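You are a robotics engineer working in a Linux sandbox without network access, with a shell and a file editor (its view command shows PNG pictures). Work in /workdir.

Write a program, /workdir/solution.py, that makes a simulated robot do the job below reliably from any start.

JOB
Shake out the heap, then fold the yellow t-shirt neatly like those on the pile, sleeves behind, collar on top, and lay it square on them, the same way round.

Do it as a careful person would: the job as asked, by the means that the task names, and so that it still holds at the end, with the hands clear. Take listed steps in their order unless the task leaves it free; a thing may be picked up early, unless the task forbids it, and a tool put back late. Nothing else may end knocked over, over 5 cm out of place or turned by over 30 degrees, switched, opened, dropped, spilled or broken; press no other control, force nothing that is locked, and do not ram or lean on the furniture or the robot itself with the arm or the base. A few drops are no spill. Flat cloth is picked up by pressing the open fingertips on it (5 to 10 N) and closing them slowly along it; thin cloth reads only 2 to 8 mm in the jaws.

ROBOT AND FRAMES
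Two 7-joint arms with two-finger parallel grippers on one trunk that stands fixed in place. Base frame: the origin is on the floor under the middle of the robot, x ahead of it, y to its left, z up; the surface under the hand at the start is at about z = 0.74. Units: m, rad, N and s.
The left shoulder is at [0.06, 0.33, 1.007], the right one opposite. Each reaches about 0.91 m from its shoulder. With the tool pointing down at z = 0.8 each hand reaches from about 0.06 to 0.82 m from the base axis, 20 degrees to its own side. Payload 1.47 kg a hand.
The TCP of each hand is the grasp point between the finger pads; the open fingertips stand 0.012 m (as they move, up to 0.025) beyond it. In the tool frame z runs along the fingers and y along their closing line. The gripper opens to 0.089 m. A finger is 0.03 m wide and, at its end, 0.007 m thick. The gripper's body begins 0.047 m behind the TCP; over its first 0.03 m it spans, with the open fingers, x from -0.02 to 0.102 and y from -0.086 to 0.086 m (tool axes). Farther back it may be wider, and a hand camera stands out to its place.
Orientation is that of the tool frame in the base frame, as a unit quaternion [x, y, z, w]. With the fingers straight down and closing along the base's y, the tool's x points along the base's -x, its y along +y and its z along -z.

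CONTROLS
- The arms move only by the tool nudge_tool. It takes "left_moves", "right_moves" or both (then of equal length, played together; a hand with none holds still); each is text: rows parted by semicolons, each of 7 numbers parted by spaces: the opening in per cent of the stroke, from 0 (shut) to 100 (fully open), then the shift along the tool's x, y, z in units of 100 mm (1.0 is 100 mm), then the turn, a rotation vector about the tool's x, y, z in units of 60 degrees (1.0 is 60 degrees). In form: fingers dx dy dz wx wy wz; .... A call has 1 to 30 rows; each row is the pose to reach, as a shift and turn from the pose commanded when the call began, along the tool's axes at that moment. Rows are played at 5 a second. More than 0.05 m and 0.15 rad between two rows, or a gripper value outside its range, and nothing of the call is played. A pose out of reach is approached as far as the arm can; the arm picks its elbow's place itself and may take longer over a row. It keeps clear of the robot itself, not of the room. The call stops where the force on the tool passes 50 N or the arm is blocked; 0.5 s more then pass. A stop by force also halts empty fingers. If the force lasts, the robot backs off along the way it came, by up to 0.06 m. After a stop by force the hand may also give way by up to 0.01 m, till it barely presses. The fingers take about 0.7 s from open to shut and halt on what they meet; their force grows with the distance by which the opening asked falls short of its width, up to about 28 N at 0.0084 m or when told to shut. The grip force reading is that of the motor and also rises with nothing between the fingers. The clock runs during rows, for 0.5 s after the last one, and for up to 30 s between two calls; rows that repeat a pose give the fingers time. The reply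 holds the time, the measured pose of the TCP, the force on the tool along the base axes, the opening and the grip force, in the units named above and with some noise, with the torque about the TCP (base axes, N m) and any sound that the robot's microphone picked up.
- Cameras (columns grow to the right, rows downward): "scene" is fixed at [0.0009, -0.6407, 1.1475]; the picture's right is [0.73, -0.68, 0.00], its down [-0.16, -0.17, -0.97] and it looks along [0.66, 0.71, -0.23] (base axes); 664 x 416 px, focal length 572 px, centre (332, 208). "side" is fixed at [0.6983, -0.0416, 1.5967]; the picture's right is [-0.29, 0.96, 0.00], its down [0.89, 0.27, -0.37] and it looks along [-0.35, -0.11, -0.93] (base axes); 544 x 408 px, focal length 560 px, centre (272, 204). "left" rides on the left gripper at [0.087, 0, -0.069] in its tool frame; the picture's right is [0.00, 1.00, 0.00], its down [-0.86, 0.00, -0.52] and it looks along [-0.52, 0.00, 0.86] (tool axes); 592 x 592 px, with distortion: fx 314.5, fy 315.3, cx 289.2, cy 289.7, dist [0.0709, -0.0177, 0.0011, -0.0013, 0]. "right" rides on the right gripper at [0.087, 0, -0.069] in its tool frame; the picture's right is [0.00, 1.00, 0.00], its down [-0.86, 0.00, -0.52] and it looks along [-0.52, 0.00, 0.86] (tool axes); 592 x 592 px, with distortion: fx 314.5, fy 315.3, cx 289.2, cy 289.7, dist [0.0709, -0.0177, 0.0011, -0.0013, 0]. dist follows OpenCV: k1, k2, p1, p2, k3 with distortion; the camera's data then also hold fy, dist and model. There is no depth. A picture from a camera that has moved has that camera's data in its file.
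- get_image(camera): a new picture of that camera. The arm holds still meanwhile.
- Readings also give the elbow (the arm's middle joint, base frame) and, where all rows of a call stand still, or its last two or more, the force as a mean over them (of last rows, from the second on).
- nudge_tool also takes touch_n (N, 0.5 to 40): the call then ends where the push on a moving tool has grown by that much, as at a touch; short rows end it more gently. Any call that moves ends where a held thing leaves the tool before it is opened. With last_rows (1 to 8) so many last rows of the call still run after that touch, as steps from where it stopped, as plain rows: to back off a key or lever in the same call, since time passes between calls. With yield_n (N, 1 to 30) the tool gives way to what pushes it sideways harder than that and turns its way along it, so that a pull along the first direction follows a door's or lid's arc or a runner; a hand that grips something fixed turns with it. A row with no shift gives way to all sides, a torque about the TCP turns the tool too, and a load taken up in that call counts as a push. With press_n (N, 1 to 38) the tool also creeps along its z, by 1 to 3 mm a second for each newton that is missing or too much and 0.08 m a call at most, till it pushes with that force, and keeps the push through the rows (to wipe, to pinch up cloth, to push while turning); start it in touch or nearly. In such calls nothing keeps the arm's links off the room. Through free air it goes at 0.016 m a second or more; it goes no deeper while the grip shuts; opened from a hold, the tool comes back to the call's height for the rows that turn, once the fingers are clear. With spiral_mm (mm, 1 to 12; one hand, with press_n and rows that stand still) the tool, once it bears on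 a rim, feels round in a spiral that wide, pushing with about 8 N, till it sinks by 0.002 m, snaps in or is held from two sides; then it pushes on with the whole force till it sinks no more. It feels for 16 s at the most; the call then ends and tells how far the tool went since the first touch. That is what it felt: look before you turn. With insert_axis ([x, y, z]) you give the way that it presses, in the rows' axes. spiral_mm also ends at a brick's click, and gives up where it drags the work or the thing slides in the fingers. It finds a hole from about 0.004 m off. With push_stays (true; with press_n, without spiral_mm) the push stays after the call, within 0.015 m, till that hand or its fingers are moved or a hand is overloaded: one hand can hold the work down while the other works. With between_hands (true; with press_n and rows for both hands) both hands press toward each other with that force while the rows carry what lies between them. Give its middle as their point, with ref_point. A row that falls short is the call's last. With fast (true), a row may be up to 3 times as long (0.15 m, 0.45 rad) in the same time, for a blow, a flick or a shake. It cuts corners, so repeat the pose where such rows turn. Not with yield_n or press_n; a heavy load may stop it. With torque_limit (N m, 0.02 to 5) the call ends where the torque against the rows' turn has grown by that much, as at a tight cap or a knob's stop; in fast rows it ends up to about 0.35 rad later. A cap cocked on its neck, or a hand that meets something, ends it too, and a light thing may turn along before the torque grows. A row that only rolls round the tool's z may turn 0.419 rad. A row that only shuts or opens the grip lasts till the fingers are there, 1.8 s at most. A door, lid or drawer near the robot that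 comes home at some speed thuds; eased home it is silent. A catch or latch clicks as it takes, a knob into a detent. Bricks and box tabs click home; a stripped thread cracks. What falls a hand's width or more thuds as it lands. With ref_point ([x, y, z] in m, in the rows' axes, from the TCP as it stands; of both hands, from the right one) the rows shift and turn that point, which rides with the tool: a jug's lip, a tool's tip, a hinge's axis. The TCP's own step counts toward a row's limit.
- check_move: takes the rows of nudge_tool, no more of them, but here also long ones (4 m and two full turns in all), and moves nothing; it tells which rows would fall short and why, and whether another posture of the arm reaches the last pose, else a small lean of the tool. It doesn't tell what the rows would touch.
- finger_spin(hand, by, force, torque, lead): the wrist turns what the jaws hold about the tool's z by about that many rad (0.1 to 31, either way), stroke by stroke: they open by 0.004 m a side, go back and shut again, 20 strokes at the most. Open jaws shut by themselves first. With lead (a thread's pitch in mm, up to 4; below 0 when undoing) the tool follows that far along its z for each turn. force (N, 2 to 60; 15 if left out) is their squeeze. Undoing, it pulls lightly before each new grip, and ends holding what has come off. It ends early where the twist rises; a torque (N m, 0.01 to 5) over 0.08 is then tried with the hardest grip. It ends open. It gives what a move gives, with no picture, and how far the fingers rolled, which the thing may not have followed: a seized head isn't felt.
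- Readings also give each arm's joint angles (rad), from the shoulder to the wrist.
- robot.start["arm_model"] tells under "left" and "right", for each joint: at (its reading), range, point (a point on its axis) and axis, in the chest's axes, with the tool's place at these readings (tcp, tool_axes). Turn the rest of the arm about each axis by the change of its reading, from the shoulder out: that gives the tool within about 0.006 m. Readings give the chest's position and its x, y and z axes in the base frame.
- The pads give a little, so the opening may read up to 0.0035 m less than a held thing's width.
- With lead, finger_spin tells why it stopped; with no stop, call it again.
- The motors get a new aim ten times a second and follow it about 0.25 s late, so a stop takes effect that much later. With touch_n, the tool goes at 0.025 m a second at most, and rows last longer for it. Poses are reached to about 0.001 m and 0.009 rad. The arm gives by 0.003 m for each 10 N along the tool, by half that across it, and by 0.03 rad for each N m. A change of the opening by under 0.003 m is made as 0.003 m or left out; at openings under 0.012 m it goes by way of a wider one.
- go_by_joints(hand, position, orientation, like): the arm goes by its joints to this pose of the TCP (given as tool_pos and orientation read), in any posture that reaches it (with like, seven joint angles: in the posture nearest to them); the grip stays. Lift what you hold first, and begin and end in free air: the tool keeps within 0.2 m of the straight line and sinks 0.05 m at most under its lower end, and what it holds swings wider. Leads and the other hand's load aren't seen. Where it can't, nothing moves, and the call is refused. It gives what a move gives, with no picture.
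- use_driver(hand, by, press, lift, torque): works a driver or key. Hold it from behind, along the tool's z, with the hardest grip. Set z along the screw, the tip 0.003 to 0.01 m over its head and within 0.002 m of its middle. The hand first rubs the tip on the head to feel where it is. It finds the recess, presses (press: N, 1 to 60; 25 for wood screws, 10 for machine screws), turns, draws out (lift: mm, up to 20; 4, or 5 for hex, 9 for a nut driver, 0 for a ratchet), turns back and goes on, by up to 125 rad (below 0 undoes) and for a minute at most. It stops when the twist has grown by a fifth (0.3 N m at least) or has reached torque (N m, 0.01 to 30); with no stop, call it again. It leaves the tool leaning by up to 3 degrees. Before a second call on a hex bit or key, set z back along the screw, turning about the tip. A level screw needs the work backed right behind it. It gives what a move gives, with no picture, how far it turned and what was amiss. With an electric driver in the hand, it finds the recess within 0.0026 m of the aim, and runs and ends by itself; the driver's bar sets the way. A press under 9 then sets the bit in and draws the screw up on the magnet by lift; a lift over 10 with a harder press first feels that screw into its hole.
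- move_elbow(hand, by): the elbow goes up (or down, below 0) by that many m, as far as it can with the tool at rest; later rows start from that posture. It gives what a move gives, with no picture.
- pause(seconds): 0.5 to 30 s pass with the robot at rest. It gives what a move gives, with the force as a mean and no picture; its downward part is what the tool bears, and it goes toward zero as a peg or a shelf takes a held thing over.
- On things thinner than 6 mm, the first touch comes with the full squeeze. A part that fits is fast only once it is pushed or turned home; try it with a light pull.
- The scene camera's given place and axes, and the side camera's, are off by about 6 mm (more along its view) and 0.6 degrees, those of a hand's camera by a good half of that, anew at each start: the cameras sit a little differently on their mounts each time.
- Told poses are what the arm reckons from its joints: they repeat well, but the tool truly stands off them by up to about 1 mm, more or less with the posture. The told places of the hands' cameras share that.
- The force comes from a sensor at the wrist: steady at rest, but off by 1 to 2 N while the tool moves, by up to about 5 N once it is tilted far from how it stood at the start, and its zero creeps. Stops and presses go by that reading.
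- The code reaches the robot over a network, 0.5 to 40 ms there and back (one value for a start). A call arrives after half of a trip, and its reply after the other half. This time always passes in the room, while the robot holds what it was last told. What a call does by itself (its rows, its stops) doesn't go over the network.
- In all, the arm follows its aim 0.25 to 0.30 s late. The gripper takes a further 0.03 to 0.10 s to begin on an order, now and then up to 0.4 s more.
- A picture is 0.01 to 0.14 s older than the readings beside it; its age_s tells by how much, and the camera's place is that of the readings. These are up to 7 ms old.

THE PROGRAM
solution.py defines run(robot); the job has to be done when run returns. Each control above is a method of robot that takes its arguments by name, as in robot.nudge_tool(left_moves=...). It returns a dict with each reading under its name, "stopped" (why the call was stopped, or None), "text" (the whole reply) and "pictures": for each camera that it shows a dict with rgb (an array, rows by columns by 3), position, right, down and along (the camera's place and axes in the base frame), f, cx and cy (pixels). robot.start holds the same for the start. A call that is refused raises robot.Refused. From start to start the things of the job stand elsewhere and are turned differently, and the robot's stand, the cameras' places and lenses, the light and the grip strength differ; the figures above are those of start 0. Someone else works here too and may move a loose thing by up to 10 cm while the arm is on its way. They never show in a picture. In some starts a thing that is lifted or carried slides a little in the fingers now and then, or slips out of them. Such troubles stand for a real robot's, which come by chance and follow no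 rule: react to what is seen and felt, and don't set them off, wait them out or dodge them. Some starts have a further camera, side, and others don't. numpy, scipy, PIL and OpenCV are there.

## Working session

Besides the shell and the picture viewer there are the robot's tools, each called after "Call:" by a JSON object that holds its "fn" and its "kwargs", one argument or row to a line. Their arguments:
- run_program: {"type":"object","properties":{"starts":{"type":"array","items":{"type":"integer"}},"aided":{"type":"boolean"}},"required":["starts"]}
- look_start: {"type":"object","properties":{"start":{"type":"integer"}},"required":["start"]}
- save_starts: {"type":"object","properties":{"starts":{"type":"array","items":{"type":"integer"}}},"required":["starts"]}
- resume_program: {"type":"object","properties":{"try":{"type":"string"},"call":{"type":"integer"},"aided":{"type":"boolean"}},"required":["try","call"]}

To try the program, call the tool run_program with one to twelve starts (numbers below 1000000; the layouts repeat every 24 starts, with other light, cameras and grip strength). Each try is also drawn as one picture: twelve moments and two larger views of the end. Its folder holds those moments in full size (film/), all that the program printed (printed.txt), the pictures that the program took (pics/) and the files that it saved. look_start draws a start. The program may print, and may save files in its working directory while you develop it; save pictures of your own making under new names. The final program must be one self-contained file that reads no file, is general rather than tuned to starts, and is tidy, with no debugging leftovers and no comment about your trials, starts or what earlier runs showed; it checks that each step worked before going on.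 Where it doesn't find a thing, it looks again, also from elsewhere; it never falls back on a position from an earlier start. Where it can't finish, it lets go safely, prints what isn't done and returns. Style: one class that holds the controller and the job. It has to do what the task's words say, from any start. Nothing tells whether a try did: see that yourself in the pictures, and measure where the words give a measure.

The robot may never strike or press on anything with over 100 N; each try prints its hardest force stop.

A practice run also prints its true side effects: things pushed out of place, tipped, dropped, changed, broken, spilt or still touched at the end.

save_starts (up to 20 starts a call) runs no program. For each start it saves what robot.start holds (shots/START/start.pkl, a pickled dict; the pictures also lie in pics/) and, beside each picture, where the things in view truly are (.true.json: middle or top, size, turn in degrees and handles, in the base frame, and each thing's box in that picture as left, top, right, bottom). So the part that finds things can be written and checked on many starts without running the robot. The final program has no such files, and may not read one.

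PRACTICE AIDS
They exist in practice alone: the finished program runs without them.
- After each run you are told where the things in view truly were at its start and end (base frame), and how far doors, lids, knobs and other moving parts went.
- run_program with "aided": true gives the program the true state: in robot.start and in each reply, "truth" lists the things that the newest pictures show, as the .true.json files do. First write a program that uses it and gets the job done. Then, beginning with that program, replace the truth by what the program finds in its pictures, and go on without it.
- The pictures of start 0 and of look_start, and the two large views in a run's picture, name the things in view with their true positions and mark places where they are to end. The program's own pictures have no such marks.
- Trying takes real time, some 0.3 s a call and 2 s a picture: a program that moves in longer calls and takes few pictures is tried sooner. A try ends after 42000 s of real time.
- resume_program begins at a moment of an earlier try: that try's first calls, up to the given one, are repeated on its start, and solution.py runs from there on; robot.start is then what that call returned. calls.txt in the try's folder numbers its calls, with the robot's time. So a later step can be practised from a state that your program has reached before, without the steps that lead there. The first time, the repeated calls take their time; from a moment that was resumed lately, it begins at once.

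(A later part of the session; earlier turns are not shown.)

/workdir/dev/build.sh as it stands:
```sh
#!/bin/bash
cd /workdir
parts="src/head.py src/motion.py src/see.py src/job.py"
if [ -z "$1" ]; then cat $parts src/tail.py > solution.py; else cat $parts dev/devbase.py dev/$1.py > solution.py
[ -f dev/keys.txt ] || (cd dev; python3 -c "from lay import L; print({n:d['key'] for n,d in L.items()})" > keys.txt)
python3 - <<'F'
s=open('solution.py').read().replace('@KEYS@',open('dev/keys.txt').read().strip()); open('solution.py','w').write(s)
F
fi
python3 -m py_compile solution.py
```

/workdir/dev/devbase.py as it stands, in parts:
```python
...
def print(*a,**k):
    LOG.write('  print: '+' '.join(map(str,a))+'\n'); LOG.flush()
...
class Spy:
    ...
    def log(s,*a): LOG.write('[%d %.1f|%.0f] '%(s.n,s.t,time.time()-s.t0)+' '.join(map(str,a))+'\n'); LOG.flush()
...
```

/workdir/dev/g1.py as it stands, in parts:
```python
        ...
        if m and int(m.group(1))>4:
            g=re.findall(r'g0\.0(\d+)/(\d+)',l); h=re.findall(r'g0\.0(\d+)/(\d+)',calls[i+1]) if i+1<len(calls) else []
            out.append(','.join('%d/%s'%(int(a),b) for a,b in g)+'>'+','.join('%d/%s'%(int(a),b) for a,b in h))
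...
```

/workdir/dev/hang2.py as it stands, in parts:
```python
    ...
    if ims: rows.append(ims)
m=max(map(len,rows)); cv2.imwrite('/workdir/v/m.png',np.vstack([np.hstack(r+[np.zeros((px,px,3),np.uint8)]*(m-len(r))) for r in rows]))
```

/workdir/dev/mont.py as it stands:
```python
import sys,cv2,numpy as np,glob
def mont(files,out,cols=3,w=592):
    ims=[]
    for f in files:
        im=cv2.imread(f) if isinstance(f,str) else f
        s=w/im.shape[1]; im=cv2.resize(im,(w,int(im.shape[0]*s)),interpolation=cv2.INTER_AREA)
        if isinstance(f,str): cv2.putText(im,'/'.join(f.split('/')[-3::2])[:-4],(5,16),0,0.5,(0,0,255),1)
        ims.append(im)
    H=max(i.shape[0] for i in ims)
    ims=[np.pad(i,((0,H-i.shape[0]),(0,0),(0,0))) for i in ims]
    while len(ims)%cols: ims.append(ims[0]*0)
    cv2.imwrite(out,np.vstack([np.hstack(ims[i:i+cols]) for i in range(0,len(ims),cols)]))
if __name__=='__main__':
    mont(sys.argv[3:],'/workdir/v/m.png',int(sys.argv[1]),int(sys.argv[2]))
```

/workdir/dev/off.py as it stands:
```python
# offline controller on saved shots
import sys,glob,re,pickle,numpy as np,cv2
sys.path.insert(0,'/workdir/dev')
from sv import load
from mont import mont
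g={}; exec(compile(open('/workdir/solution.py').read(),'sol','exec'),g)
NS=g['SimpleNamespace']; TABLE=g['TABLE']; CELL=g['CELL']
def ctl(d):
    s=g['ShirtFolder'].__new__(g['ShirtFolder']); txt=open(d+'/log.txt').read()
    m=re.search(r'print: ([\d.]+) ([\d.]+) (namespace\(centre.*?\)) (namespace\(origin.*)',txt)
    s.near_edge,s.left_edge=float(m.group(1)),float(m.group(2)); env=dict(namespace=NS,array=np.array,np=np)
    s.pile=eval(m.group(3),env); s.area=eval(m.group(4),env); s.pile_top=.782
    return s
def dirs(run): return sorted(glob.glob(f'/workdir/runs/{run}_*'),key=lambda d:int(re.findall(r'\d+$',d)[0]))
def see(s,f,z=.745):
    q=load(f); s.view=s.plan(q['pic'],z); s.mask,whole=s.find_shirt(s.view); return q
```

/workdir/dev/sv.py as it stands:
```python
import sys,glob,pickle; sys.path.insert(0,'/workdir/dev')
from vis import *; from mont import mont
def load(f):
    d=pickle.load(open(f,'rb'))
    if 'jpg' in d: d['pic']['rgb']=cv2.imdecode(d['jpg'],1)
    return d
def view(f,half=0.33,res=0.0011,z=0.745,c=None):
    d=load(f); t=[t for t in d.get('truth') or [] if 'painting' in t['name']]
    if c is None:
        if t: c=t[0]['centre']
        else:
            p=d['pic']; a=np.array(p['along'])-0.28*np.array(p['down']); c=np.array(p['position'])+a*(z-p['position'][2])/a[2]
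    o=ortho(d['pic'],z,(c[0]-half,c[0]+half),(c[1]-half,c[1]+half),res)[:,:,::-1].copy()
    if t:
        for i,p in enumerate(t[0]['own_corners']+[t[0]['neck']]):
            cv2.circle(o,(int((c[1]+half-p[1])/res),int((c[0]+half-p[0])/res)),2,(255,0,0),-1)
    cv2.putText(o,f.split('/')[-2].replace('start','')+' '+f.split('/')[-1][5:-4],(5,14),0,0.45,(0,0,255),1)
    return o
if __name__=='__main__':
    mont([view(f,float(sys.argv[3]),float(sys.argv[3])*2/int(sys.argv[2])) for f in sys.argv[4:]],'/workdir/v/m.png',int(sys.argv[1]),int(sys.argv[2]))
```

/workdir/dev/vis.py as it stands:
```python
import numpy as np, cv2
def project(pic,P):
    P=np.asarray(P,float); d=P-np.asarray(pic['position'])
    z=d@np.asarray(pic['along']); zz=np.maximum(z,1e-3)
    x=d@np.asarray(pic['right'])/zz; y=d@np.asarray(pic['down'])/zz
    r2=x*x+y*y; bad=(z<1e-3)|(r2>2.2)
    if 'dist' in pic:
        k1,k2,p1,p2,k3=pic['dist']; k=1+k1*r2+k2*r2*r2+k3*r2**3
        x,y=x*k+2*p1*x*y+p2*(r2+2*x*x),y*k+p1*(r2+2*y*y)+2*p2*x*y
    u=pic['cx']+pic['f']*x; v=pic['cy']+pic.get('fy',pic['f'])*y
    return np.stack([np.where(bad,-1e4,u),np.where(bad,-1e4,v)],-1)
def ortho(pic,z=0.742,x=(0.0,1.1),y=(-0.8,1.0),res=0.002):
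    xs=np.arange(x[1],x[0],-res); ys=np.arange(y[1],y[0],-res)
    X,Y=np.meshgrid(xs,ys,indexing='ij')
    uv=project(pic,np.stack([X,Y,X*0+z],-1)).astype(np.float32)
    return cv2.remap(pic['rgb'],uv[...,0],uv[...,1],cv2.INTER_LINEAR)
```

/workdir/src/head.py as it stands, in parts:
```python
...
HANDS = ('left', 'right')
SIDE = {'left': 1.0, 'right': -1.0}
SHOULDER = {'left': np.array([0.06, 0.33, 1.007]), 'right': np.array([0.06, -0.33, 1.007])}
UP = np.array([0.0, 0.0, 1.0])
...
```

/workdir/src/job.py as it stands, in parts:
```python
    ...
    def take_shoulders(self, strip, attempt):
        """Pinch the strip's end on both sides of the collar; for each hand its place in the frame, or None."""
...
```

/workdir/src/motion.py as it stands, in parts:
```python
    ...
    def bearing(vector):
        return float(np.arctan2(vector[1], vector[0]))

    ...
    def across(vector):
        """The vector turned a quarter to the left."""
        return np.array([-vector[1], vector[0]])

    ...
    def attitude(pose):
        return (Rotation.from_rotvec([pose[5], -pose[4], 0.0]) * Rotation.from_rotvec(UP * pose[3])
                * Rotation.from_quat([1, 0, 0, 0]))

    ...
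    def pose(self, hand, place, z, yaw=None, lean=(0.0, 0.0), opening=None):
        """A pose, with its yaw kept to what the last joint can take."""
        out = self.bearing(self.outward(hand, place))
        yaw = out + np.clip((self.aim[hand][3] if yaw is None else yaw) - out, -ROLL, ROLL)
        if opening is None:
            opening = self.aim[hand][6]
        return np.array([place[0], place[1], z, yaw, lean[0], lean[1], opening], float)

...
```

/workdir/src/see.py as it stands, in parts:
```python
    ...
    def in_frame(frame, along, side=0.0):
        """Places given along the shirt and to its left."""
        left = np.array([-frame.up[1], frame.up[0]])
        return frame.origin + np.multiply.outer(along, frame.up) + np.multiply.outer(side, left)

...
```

View /workdir/v/a.png

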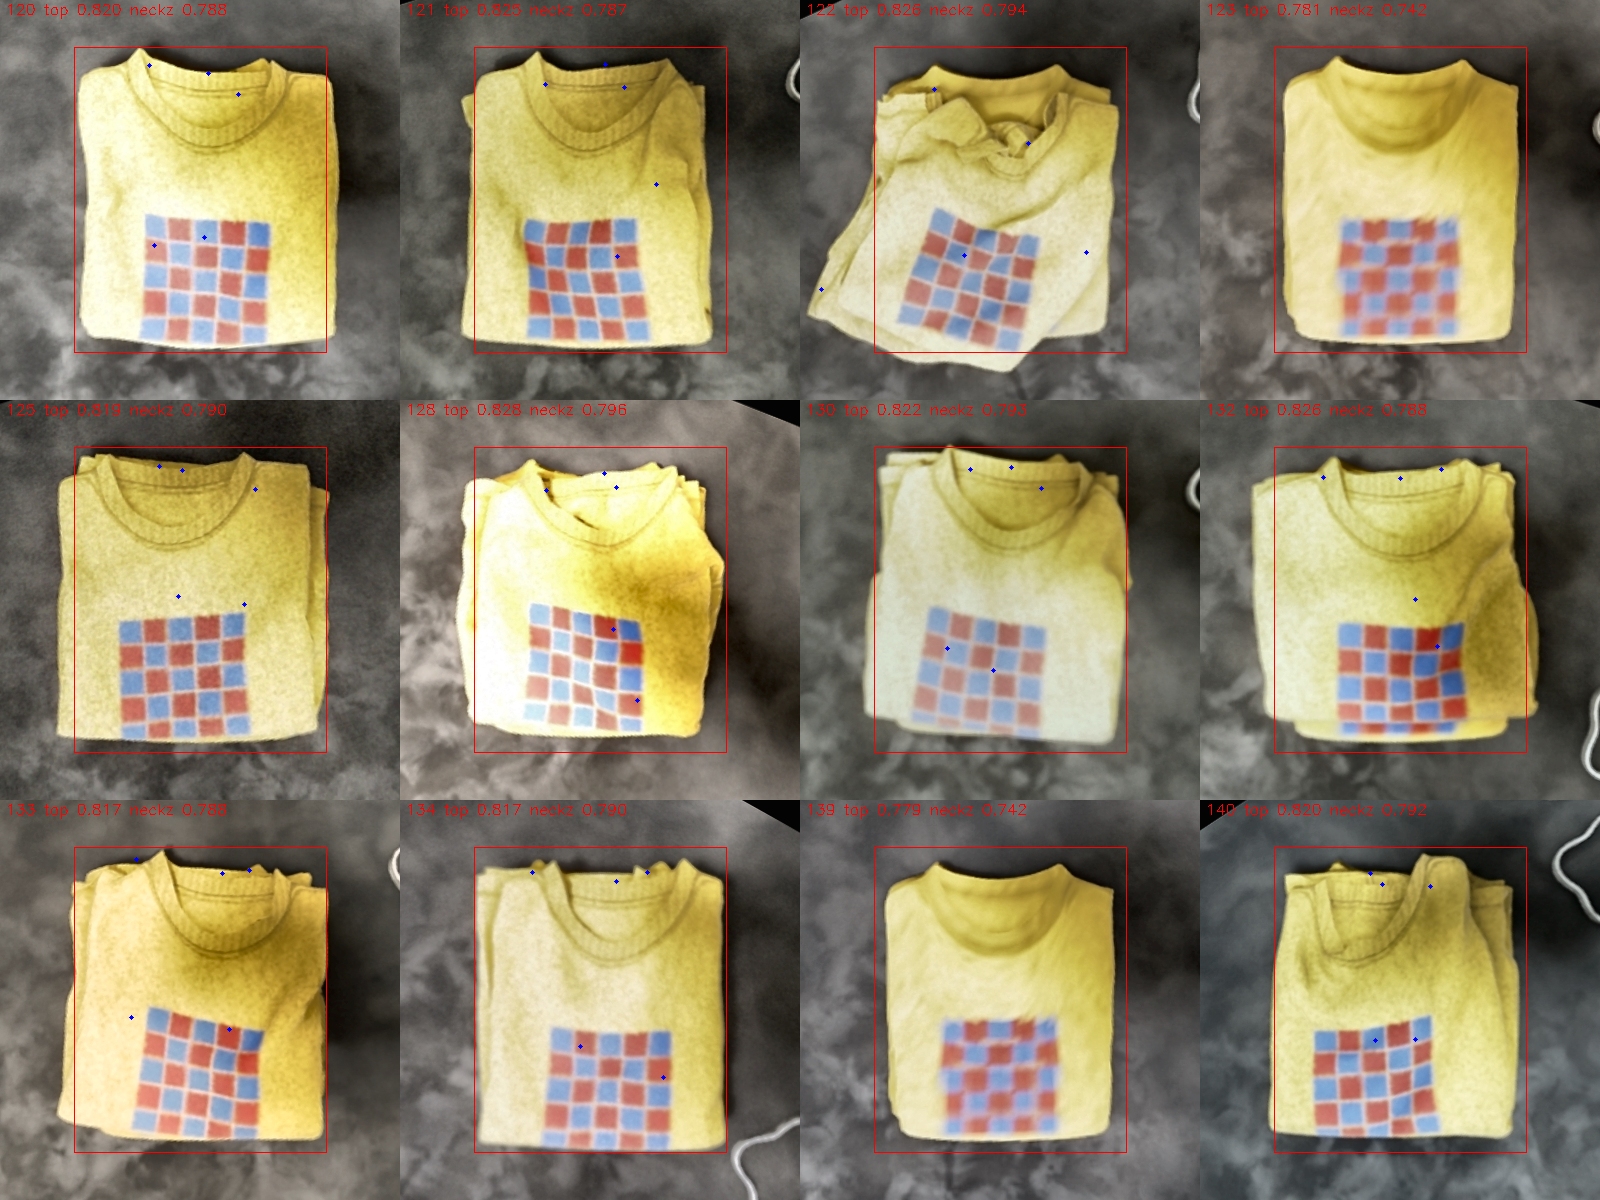

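View /workdir/v/b.png

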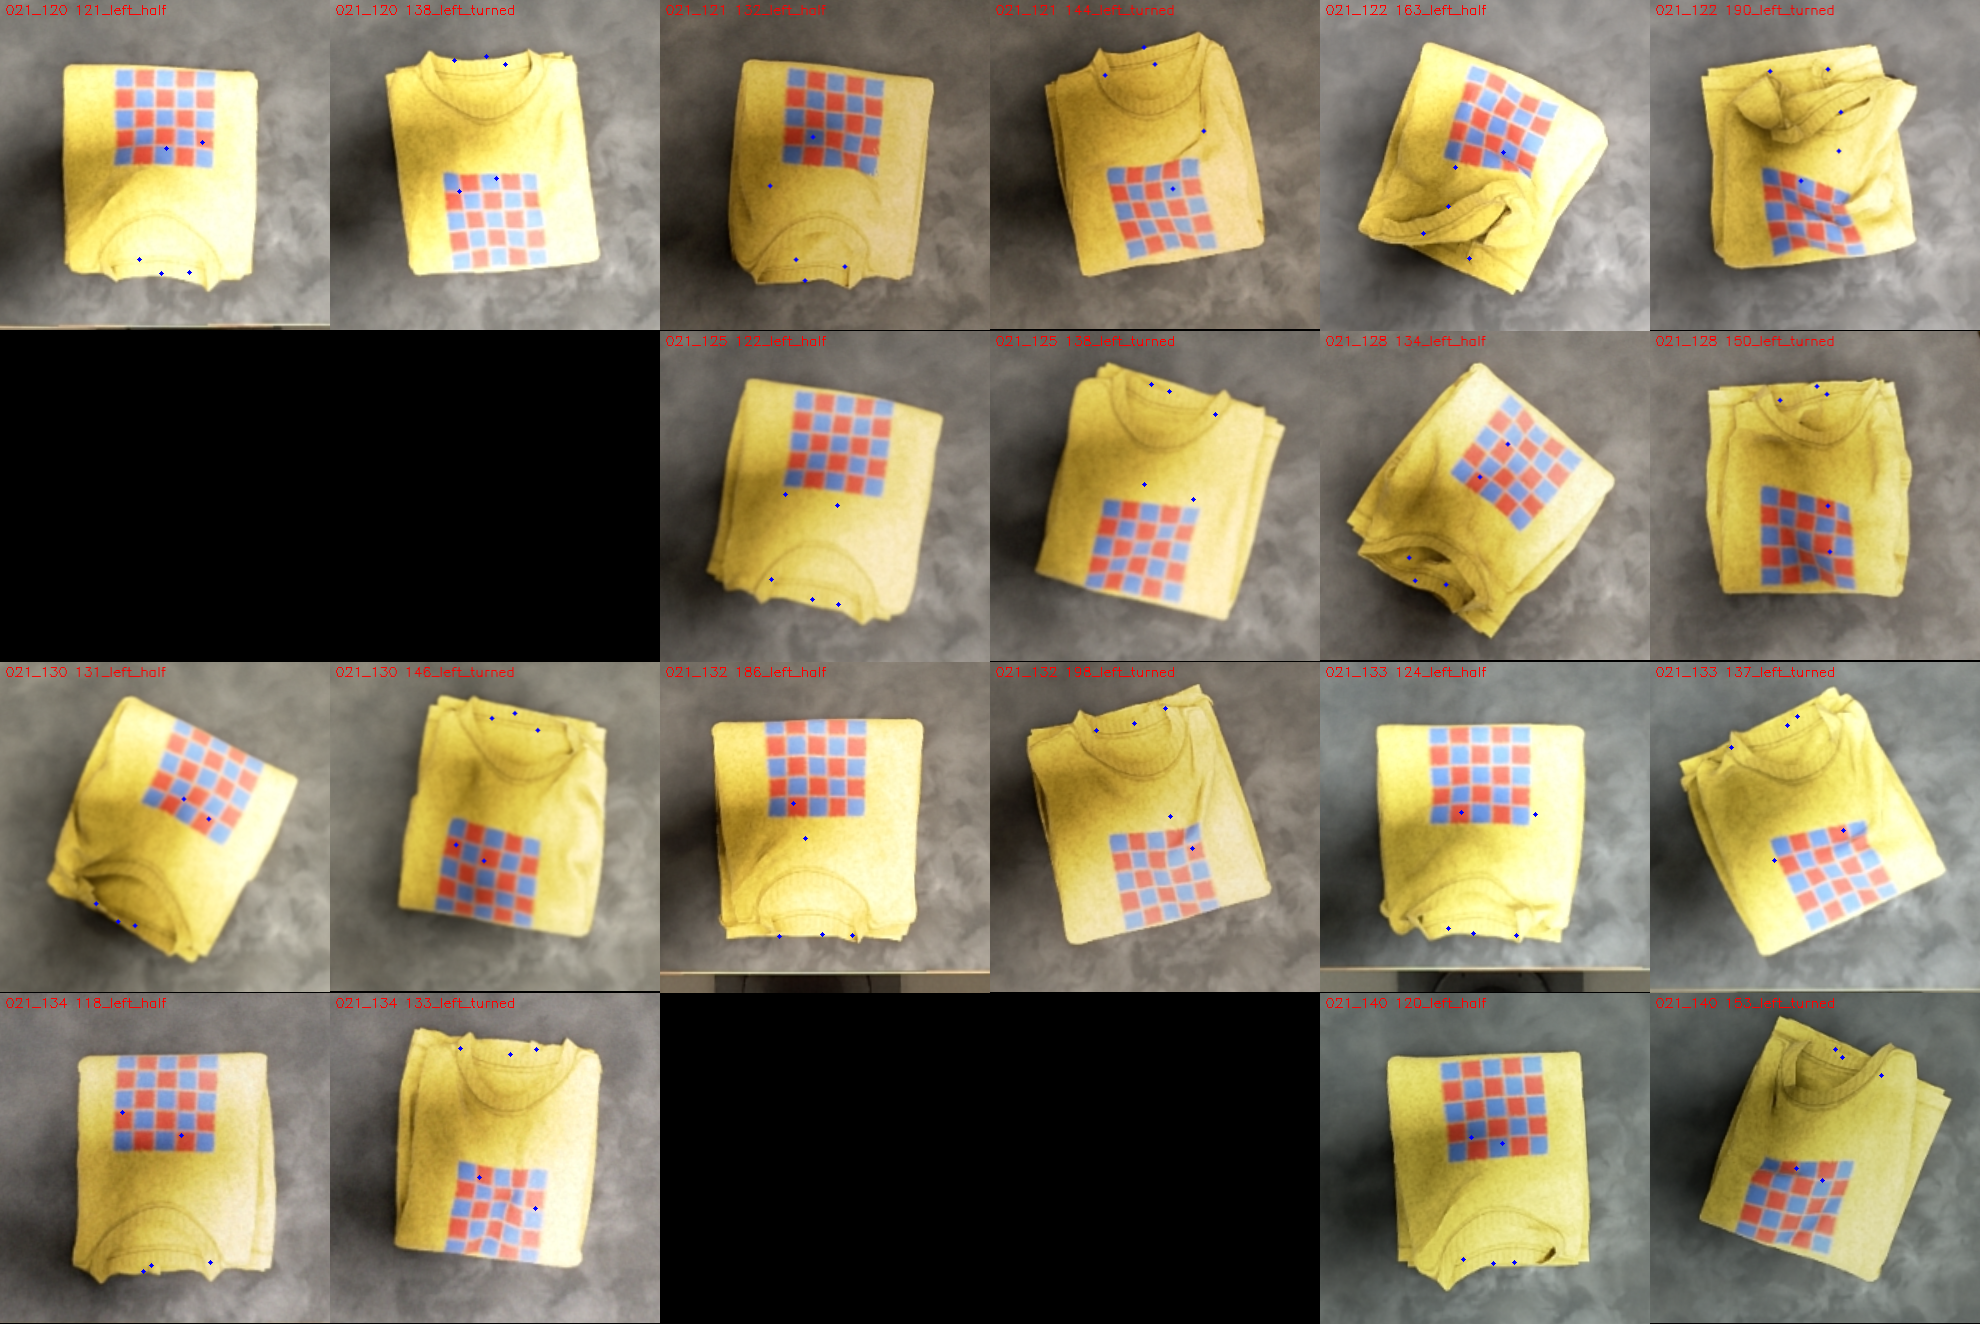

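```bash
cd /workdir/dev; cat > f3.py <<'E'
from off import *
from vis import ortho
ims=[]
run=sys.argv[1]
for d in dirs(run):
    if sys.argv[2:] and d.split('start')[1] not in sys.argv[2:]: continue
    s=ctl(d); L=open(d+'/log.txt').read().split('\n'); last=None
    for i,l in enumerate(L):
        m=re.match(r'\[(\d+) .*pic left (\w+)',l)
        if m: last=glob.glob(d+'/shot_%03d_left*'%int(m.group(1)))[0]
        if 'print: spots' in l:
            env=dict(namespace=NS,array=np.array,np=np); txt=l[l.index('{'):]; k=txt.index('}')+1
            spots=eval(txt[:k],env); strip=eval(txt[k:],env)
            rest=[x for x in L[i:i+14] if "press_n" in x]; cl=[x for x in rest if not re.search(r'nudge 4 ',x)][0]; pre=rest[rest.index(cl)-1]
            c=s.in_frame(strip,strip.length-.06); half=.13; res=2*half/330; q=load(last)
            o=ortho(q['pic'],.745,(c[0]-half,c[0]+half),(c[1]-half,c[1]+half),res)[:,:,::-1].copy()
            gl=cv2.cvtColor(o,cv2.COLOR_BGR2LAB); gl[...,0]=cv2.createCLAHE(2,(3,3)).apply(gl[...,0]); o=cv2.cvtColor(gl,cv2.COLOR_LAB2BGR)
            P=lambda p:(int((c[1]+half-p[1])/res),int((c[0]+half-p[0])/res))
            gs=re.findall(r'g0\.0(\d+)/(\d+)',cl)
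            for h,(gp,f) in zip(('left','right'),gs):
                a,b=spots[h]; col=(0,160,0) if int(gp)>21 or (int(gp)>12 and int(f)>10) else (0,0,255)
                for da in(-.003,.05): cv2.line(o,P(s.in_frame(strip,a+da,b-.015)),P(s.in_frame(strip,a+da,b+.015)),col,1)
            cv2.putText(o,d[-3:]+' '+str([int(x[0]) for x in gs]),(5,14),0,.5,(255,0,0),1); ims.append(o)
            print(d[-3:],re.sub(r'q\(.*?\)','',pre[pre.index('L['):]),'->',re.sub(r'q\(.*?\)','',cl[cl.index('L['):]))
mont(ims,'/workdir/v/m.png',6,330)
E
python3 f3.py 021
```

```text
120 L[0.748 0.129 0.766] F[-0.7, 0.5, 5.6] g0.0538/2  R[0.740 -0.025 0.767] F[-0.1, -0.6, 5.1] g0.0531/1  -> L[0.726 0.126 0.770] F[2.0, -0.1, 5.8] g0.0051/6  R[0.719 -0.017 0.770] F[1.5, 0.2, 5.6] g0.0019/28 
121 L[0.744 0.281 0.765] F[-1.6, 0.7, 6.7] g0.0536/2  R[0.717 0.133 0.768] F[-1.7, -2.4, 6.4] g0.0532/1  -> L[0.722 0.283 0.768] F[2.2, -0.8, 5.3] g0.0036/8  R[0.697 0.142 0.771] F[0.9, -1.1, 7.6] g0.0041/26 
122 L[0.733 0.355 0.766] F[-0.9, -0.1, 7.0] g0.0536/2  R[0.671 0.221 0.769] F[-1.3, -2.3, 5.5] g0.0529/0  -> L[0.714 0.363 0.769] F[1.5, -1.0, 6.4] g0.0040/24  R[0.653 0.234 0.771] F[2.1, -0.4, 6.0] g0.0004/0 
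122 L[0.717 0.364 0.764] F[-1.7, -0.1, 7.0] g0.0605/1  R[0.664 0.227 0.767] F[-0.9, -2.1, 5.2] g0.0605/2  -> L[0.695 0.373 0.769] F[1.9, -0.7, 6.9] g0.0043/25  R[0.645 0.239 0.770] F[2.9, -2.6, 6.8] g0.0011/1 
122 L[0.718 0.356 0.766] F[-0.3, 0.4, 6.9] g0.0504/1  R[0.671 0.233 0.769] F[-1.2, -2.2, 5.5] g0.0504/1  -> L[0.699 0.364 0.769] F[2.1, -0.8, 5.7] g0.0029/6  R[0.654 0.246 0.770] F[0.4, -0.7, 6.9] g0.0007/0 
122 L[0.707 0.364 0.763] F[-1.3, -0.3, 7.6] g0.0655/3  R[0.629 0.251 0.766] F[1.4, -1.2, 5.5] g0.0655/2  -> L[0.682 0.376 0.770] F[2.4, -0.5, 6.1] g0.0068/14  R[0.602 0.262 0.771] F[2.3, -0.8, 7.5] g0.0036/25 
123 L[0.743 0.288 0.765] F[-2.8, 0.2, 8.3] g0.0536/2  R[0.731 0.133 0.768] F[-0.8, -1.9, 5.4] g0.0533/1  -> L[0.721 0.288 0.769] F[1.9, -0.3, 5.8] g0.0053/5  R[0.711 0.145 0.770] F[2.1, 0.1, 6.3] g0.0000/20 
123 L[0.732 0.292 0.763] F[-2.1, 0.3, 6.9] g0.0608/2  R[0.721 0.137 0.766] F[-0.6, -3.0, 5.0] g0.0605/1  -> L[0.707 0.292 0.768] F[1.9, -0.2, 5.9] g0.0059/9  R[0.699 0.148 0.768] F[3.6, -1.8, 6.3] g0.0000/21 
123 L[0.738 0.286 0.766] F[-2.1, 0.1, 7.1] g0.0505/2  R[0.727 0.149 0.769] F[-0.7, -1.6, 5.1] g0.0499/1  -> L[0.717 0.286 0.769] F[1.5, -0.5, 6.2] g0.0025/25  R[0.707 0.161 0.770] F[0.3, -0.8, 7.2] g0.0000/20 
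123 L[0.719 0.291 0.763] F[-2.3, 0.1, 6.7] g0.0660/2  R[0.718 0.144 0.765] F[-0.5, -3.1, 4.9] g0.0657/2  -> L[0.691 0.291 0.769] F[2.2, -0.8, 6.2] g0.0068/8  R[0.694 0.156 0.768] F[3.5, -2.4, 6.7] g0.0000/21 
125 L[0.731 0.199 0.766] F[-0.7, 0.5, 6.3] g0.0536/2  R[0.702 0.059 0.767] F[-1.0, -2.8, 6.8] g0.0536/2  -> L[0.709 0.203 0.770] F[2.3, -0.2, 5.8] g0.0051/4  R[0.680 0.064 0.771] F[2.1, -0.1, 6.1] g0.0048/4 
128 L[0.737 0.337 0.765] F[-0.4, 0.3, 6.7] g0.0536/2  R[0.633 0.235 0.767] F[-2.0, -3.8, 5.2] g0.0536/1  -> L[0.720 0.350 0.769] F[1.7, -1.2, 6.3] g0.0028/5  R[0.617 0.248 0.769] F[2.3, -3.5, 5.3] g0.0024/3 
130 L[0.717 0.342 0.765] F[0.0, 0.2, 5.6] g0.0532/1  R[0.662 0.209 0.768] F[-1.4, -3.0, 4.9] g0.0532/1  -> L[0.697 0.351 0.769] F[1.7, -0.2, 4.8] g0.0019/27  R[0.643 0.220 0.770] F[1.7, -1.4, 6.5] g0.0030/5 
132 L[0.744 0.043 0.766] F[-0.6, 1.5, 5.5] g0.0532/1  R[0.732 -0.110 0.767] F[-1.0, -1.4, 6.0] g0.0536/1  -> L[0.725 0.033 0.770] F[1.9, 0.7, 5.5] g0.0028/5  R[0.709 -0.109 0.770] F[0.1, -0.2, 6.3] g0.0000/23 
132 L[0.738 0.039 0.765] F[-1.0, 1.8, 6.2] g0.0600/1  R[0.724 -0.110 0.766] F[-0.8, -1.3, 6.5] g0.0604/2  -> L[0.714 0.032 0.769] F[2.6, 0.8, 6.7] g0.0044/6  R[0.698 -0.108 0.770] F[0.2, -0.8, 5.9] g0.0000/22 
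132 L[0.744 0.032 0.768] F[-0.7, 1.8, 6.0] g0.0504/1  R[0.734 -0.105 0.767] F[0.1, -1.9, 6.6] g0.0500/1  -> L[0.725 0.021 0.771] F[0.0, 0.5, 6.4] g0.0000/22  R[0.712 -0.103 0.769] F[0.3, -0.3, 6.3] g0.0000/23 
132 L[0.732 0.033 0.764] F[-1.3, 2.5, 6.8] g0.0652/2  R[0.721 -0.107 0.763] F[-0.7, -1.8, 6.9] g0.0656/2  -> L[0.704 0.025 0.769] F[1.3, 0.7, 6.4] g0.0044/23  R[0.694 -0.106 0.770] F[2.8, 0.0, 6.3] g0.0052/7 
133 L[0.778 0.102 0.767] F[-1.6, 1.3, 5.3] g0.0532/1  R[0.768 -0.064 0.769] F[-0.4, -1.1, 5.4] g0.0532/1  -> L[0.760 0.090 0.771] F[1.5, 0.3, 5.9] g0.0032/6  R[0.748 -0.057 0.773] F[2.0, 0.6, 5.8] g0.0035/6 
134 L[0.760 0.252 0.765] F[-0.7, 0.6, 6.7] g0.0536/1  R[0.742 0.092 0.767] F[-2.4, -2.5, 5.8] g0.0536/2  -> L[0.739 0.247 0.769] F[1.3, 0.5, 5.5] g0.0025/5  R[0.723 0.103 0.770] F[1.2, -1.1, 6.8] g0.0025/5 
139 L[0.777 0.261 0.767] F[-1.4, 1.7, 7.1] g0.0532/1  R[0.754 0.096 0.768] F[-0.8, -1.5, 6.0] g0.0540/2  -> L[0.756 0.253 0.770] F[2.5, 0.6, 5.8] g0.0042/10  R[0.736 0.109 0.771] F[1.9, -1.1, 7.2] g0.0000/1 
139 L[0.769 0.262 0.765] F[-0.4, 1.1, 6.8] g0.0600/1  R[0.749 0.096 0.766] F[-1.3, -2.1, 5.2] g0.0600/1  -> L[0.746 0.253 0.769] F[1.4, 0.6, 6.9] g0.0034/28  R[0.728 0.110 0.769] F[1.8, -1.0, 6.8] g0.0011/0 
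139 L[0.774 0.254 0.768] F[-0.6, 1.1, 7.2] g0.0505/2  R[0.756 0.106 0.769] F[-0.3, -1.5, 4.9] g0.0502/1  -> L[0.755 0.247 0.771] F[2.3, 1.1, 6.0] g0.0023/4  R[0.740 0.118 0.770] F[2.3, -0.6, 6.1] g0.0019/2 
139 L[0.759 0.257 0.764] F[0.2, 0.9, 6.1] g0.0657/1  R[0.739 0.103 0.765] F[-1.0, -2.5, 5.5] g0.0657/2  -> L[0.732 0.251 0.770] F[1.6, 0.4, 6.4] g0.0046/28  R[0.716 0.118 0.769] F[2.4, -0.4, 6.7] g0.0000/0 
140 L[0.736 0.168 0.765] F[-0.4, 1.2, 5.2] g0.0532/1  R[0.733 0.019 0.768] F[-0.4, -1.8, 6.1] g0.0532/1  -> L[0.714 0.167 0.768] F[2.1, -0.5, 6.4] g0.0048/7  R[0.713 0.025 0.771] F[1.5, -0.5, 6.8] g0.0028/7 
```

View /workdir/v/m.png

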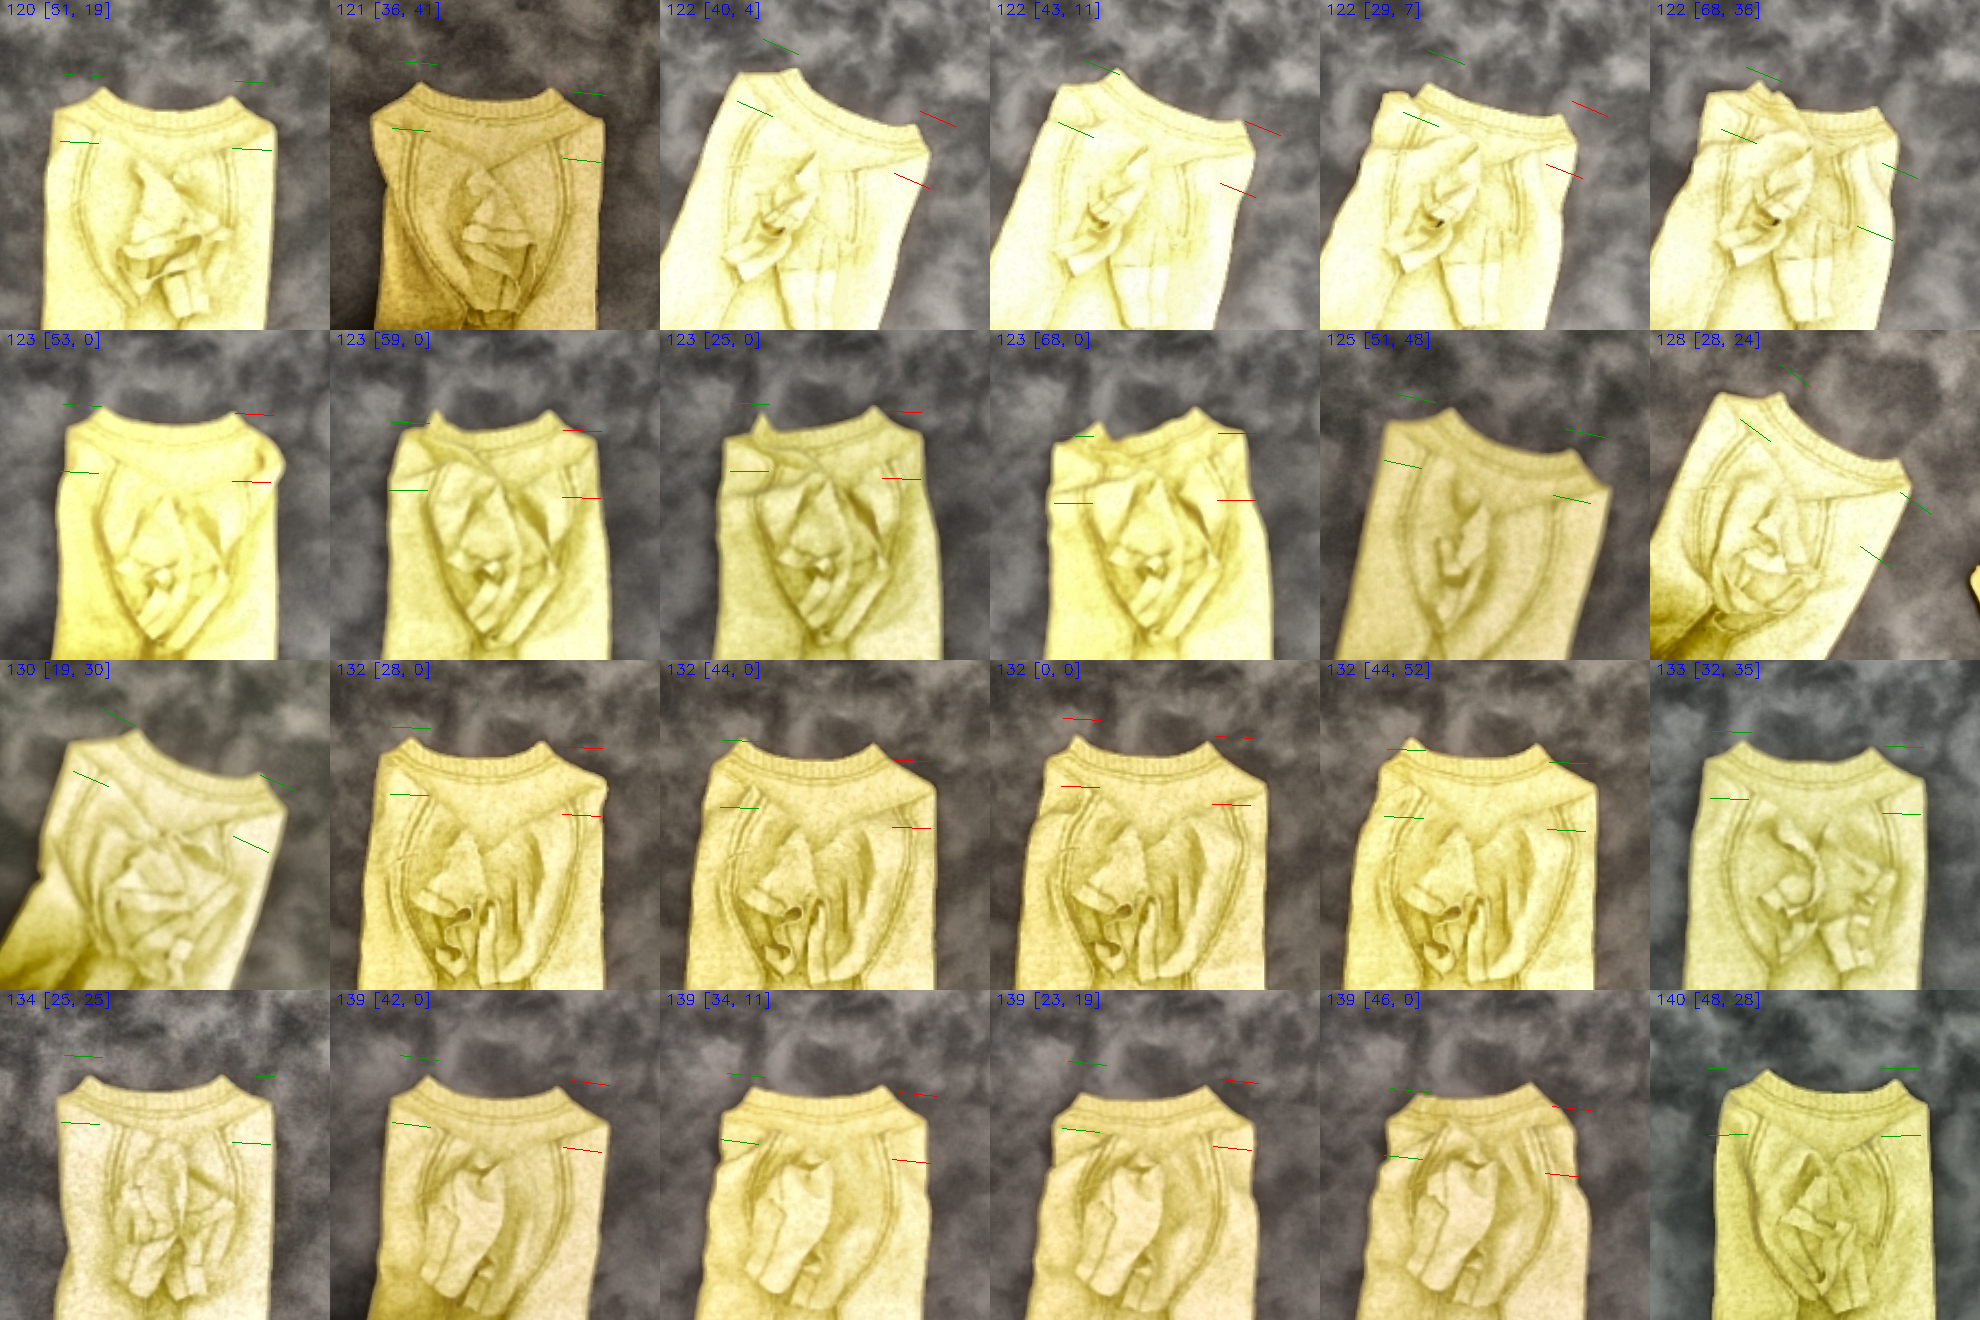

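```bash
cd /workdir/dev; grep -h "s.P=" e9.py e10.py | cut -c1-330; cat > f4.py <<'E'
from off import *
from vis import ortho
ims=[]; HANDS=g['HANDS']; SIDE=g['SIDE']
run=sys.argv[1]
for d in dirs(run):
    if sys.argv[2:] and d.split('start')[1] not in sys.argv[2:]: continue
    s=ctl(d); L=open(d+'/log.txt').read().split('\n'); last=None; att=0
    s.aim={h:np.zeros(7) for h in HANDS}; s.P=eval([l for l in L if 'print: layout' in l][0].split(' ',6)[-1])
    for i,l in enumerate(L):
        m=re.match(r'\[(\d+) .*pic left (\w+)',l)
        if m: last=glob.glob(d+'/shot_%03d_left*'%int(m.group(1)))[0]
        if 'print: spots' in l:
            env=dict(namespace=NS,array=np.array,np=np); txt=l[l.index('{'):]; k=txt.index('}')+1
            strip=eval(txt[k:],env); q=see(s,last); G={}
            s.pinch=lambda grips,t=0: G.update(grips); g['print']=lambda *a:None; s.take_shoulders(strip,att); att+=1
            rest=[x for x in L[i:i+14] if "press_n" in x]; cl=[x for x in rest if not re.search(r'nudge 4 ',x)][0]; pre=rest[rest.index(cl)-1]
            c=s.in_frame(strip,strip.length-.04); half=.12; res=2*half/330
            o=ortho(q['pic'],.745,(c[0]-half,c[0]+half),(c[1]-half,c[1]+half),res)[:,:,::-1].copy()
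            gl=cv2.cvtColor(o,cv2.COLOR_BGR2LAB); gl[...,0]=cv2.createCLAHE(2,(3,3)).apply(gl[...,0]); o=cv2.cvtColor(gl,cv2.COLOR_LAB2BGR)
            P=lambda p:(int((c[1]+half-p[1])/res),int((c[0]+half-p[0])/res))
            gs=re.findall(r'g0\.0(\d+)/(\d+)',cl); tc=[np.array(x.split(),float) for x in re.findall(r'[LR]\[(.*?)\]',pre)]; info=''
            for h,(gp,f),t in zip(HANDS,gs,tc):
                gr=G[h]; R=s.attitude(gr.pose); col=(0,160,0) if int(gp)>21 or (int(gp)>12 and int(f)>10) else (0,0,255); w=gr.pose[6]*.00089/2
                zs=[]
                for y in(-w,w):
                    a,b=sorted((t+R.apply([x,y,.0215]) for x in(-.015,.015)),key=lambda p:p[2]); cv2.line(o,P(a),P(b),col,1); cv2.circle(o,P(a),3,col,-1); zs.append(round(1000*(a[2]-.74)))
                info+=' %s lean %.2f turn %.2f dist %.2f z%s gap %s/%s'%(h[0],gr.pose[4:6]@s.across(gr.line),s.bearing(gr.line)-s.bearing(strip.up),np.linalg.norm(gr.spot-g['SHOULDER'][h][:2]),zs,gp,f)
            cv2.putText(o,d[-3:]+' '+str([int(x[0]) for x in gs]),(5,14),0,.5,(255,0,0),1); ims.append(o); print(d[-3:],info)
mont(ims,'/workdir/v/m.png',6,330)
E
cd ..; dev/build.sh; cd dev; python3 f4.py 021
```

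```text
        s.P=dict(splay=0.1,fling=0.45,sleeve=0.72,swing=[1.0,0.8][i%2],short=0.012,press=[7.5,9][i//2%2],phase=[0,np.pi/2][i//6],catch=[0.025,0.032][i//3%2],tilt=[0.2,0.2,0.08][i%3],low=[0.14,0.2][i%2],slide=[4,6,8][i%3])
        s.P=dict(fling=0.45,sleeve=0.72,swing=0.9,catch=[0.024,0.032][i%2],tilt=[0.0,0.08][i//2%2],over=[0.012,0.024][i//3%2],rise=[1.0,0.8][i//6],opening=[55.,70.][(i+i//2)%2],inset=[0.008,0.02][(i//4+i)%2],low=[0.022,0.014][i//2%2],far=[0.05,0.02][n==19])
120  l lean -0.22 turn 0.15 dist 0.69 z[3, 1] gap 051/6 r lean 0.25 turn -0.30 dist 0.72 z[1, 4] gap 019/28
121  l lean -0.10 turn 0.00 dist 0.66 z[3, 1] gap 036/8 r lean 0.48 turn -0.45 dist 0.80 z[3, 1] gap 041/26
122  l lean -0.10 turn 0.00 dist 0.65 z[4, 2] gap 040/24 r lean 0.63 turn 0.00 dist 0.82 z[4, 2] gap 004/0
122  l lean -0.10 turn 0.00 dist 0.63 z[2, 0] gap 043/25 r lean 0.63 turn 0.00 dist 0.82 z[2, 0] gap 011/1
122  l lean -0.10 turn 0.00 dist 0.63 z[4, 2] gap 029/6 r lean 0.69 turn 0.00 dist 0.83 z[4, 2] gap 007/0
122  l lean -0.10 turn 0.00 dist 0.62 z[1, -1] gap 068/14 r lean 0.51 turn 0.00 dist 0.80 z[1, -1] gap 036/25
123  l lean -0.10 turn 0.00 dist 0.67 z[3, 1] gap 053/5 r lean 0.63 turn -0.45 dist 0.82 z[3, 1] gap 000/20
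123  l lean -0.10 turn 0.00 dist 0.65 z[1, -1] gap 059/9 r lean 0.60 turn -0.45 dist 0.81 z[1, -1] gap 000/21
123  l lean -0.10 turn 0.00 dist 0.65 z[4, 2] gap 025/25 r lean 0.69 turn -0.45 dist 0.82 z[4, 2] gap 000/20
123  l lean -0.10 turn 0.00 dist 0.64 z[1, -1] gap 068/8 r lean 0.60 turn -0.45 dist 0.81 z[0, -2] gap 000/21
125  l lean -0.10 turn 0.00 dist 0.66 z[4, 2] gap 051/4 r lean 0.33 turn 0.00 dist 0.73 z[3, 1] gap 048/4
128  l lean -0.10 turn 0.00 dist 0.65 z[3, 1] gap 028/5 r lean 0.42 turn 0.00 dist 0.80 z[2, 0] gap 024/3
130  l lean -0.10 turn 0.00 dist 0.63 z[3, 1] gap 019/27 r lean 0.48 turn -0.15 dist 0.81 z[3, 1] gap 030/5
132  l lean -0.30 turn 0.45 dist 0.73 z[2, 0] gap 028/5 r lean 0.16 turn 0.00 dist 0.69 z[2, 4] gap 000/23
132  l lean -0.34 turn 0.30 dist 0.73 z[1, -1] gap 044/6 r lean 0.10 turn 0.00 dist 0.68 z[2, 4] gap 000/22
132  l lean -0.30 turn 0.45 dist 0.74 z[4, 2] gap 000/22 r lean 0.16 turn 0.00 dist 0.69 z[2, 4] gap 000/23
132  l lean -0.31 turn 0.30 dist 0.72 z[0, -2] gap 044/23 r lean 0.10 turn 0.00 dist 0.67 z[-1, 1] gap 052/7
133  l lean -0.32 turn 0.60 dist 0.75 z[3, 1] gap 032/6 r lean 0.40 turn -0.30 dist 0.74 z[2, 4] gap 035/6
134  l lean -0.13 turn 0.15 dist 0.68 z[3, 1] gap 025/5 r lean 0.54 turn -0.45 dist 0.80 z[2, 0] gap 025/5
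139  l lean -0.21 turn 0.45 dist 0.70 z[4, 2] gap 042/10 r lean 0.57 turn -0.45 dist 0.81 z[3, 1] gap 000/1
139  l lean -0.12 turn 0.45 dist 0.68 z[3, 1] gap 034/28 r lean 0.54 turn -0.45 dist 0.80 z[1, -1] gap 011/0
139  l lean -0.18 turn 0.45 dist 0.69 z[5, 3] gap 023/4 r lean 0.60 turn -0.45 dist 0.81 z[4, 2] gap 019/2
139  l lean -0.10 turn 0.15 dist 0.67 z[2, 0] gap 046/28 r lean 0.48 turn -0.45 dist 0.79 z[0, -2] gap 000/0
140  l lean -0.10 turn 0.00 dist 0.67 z[3, 1] gap 048/7 r lean 0.33 turn -0.45 dist 0.75 z[2, 4] gap 028/7
```

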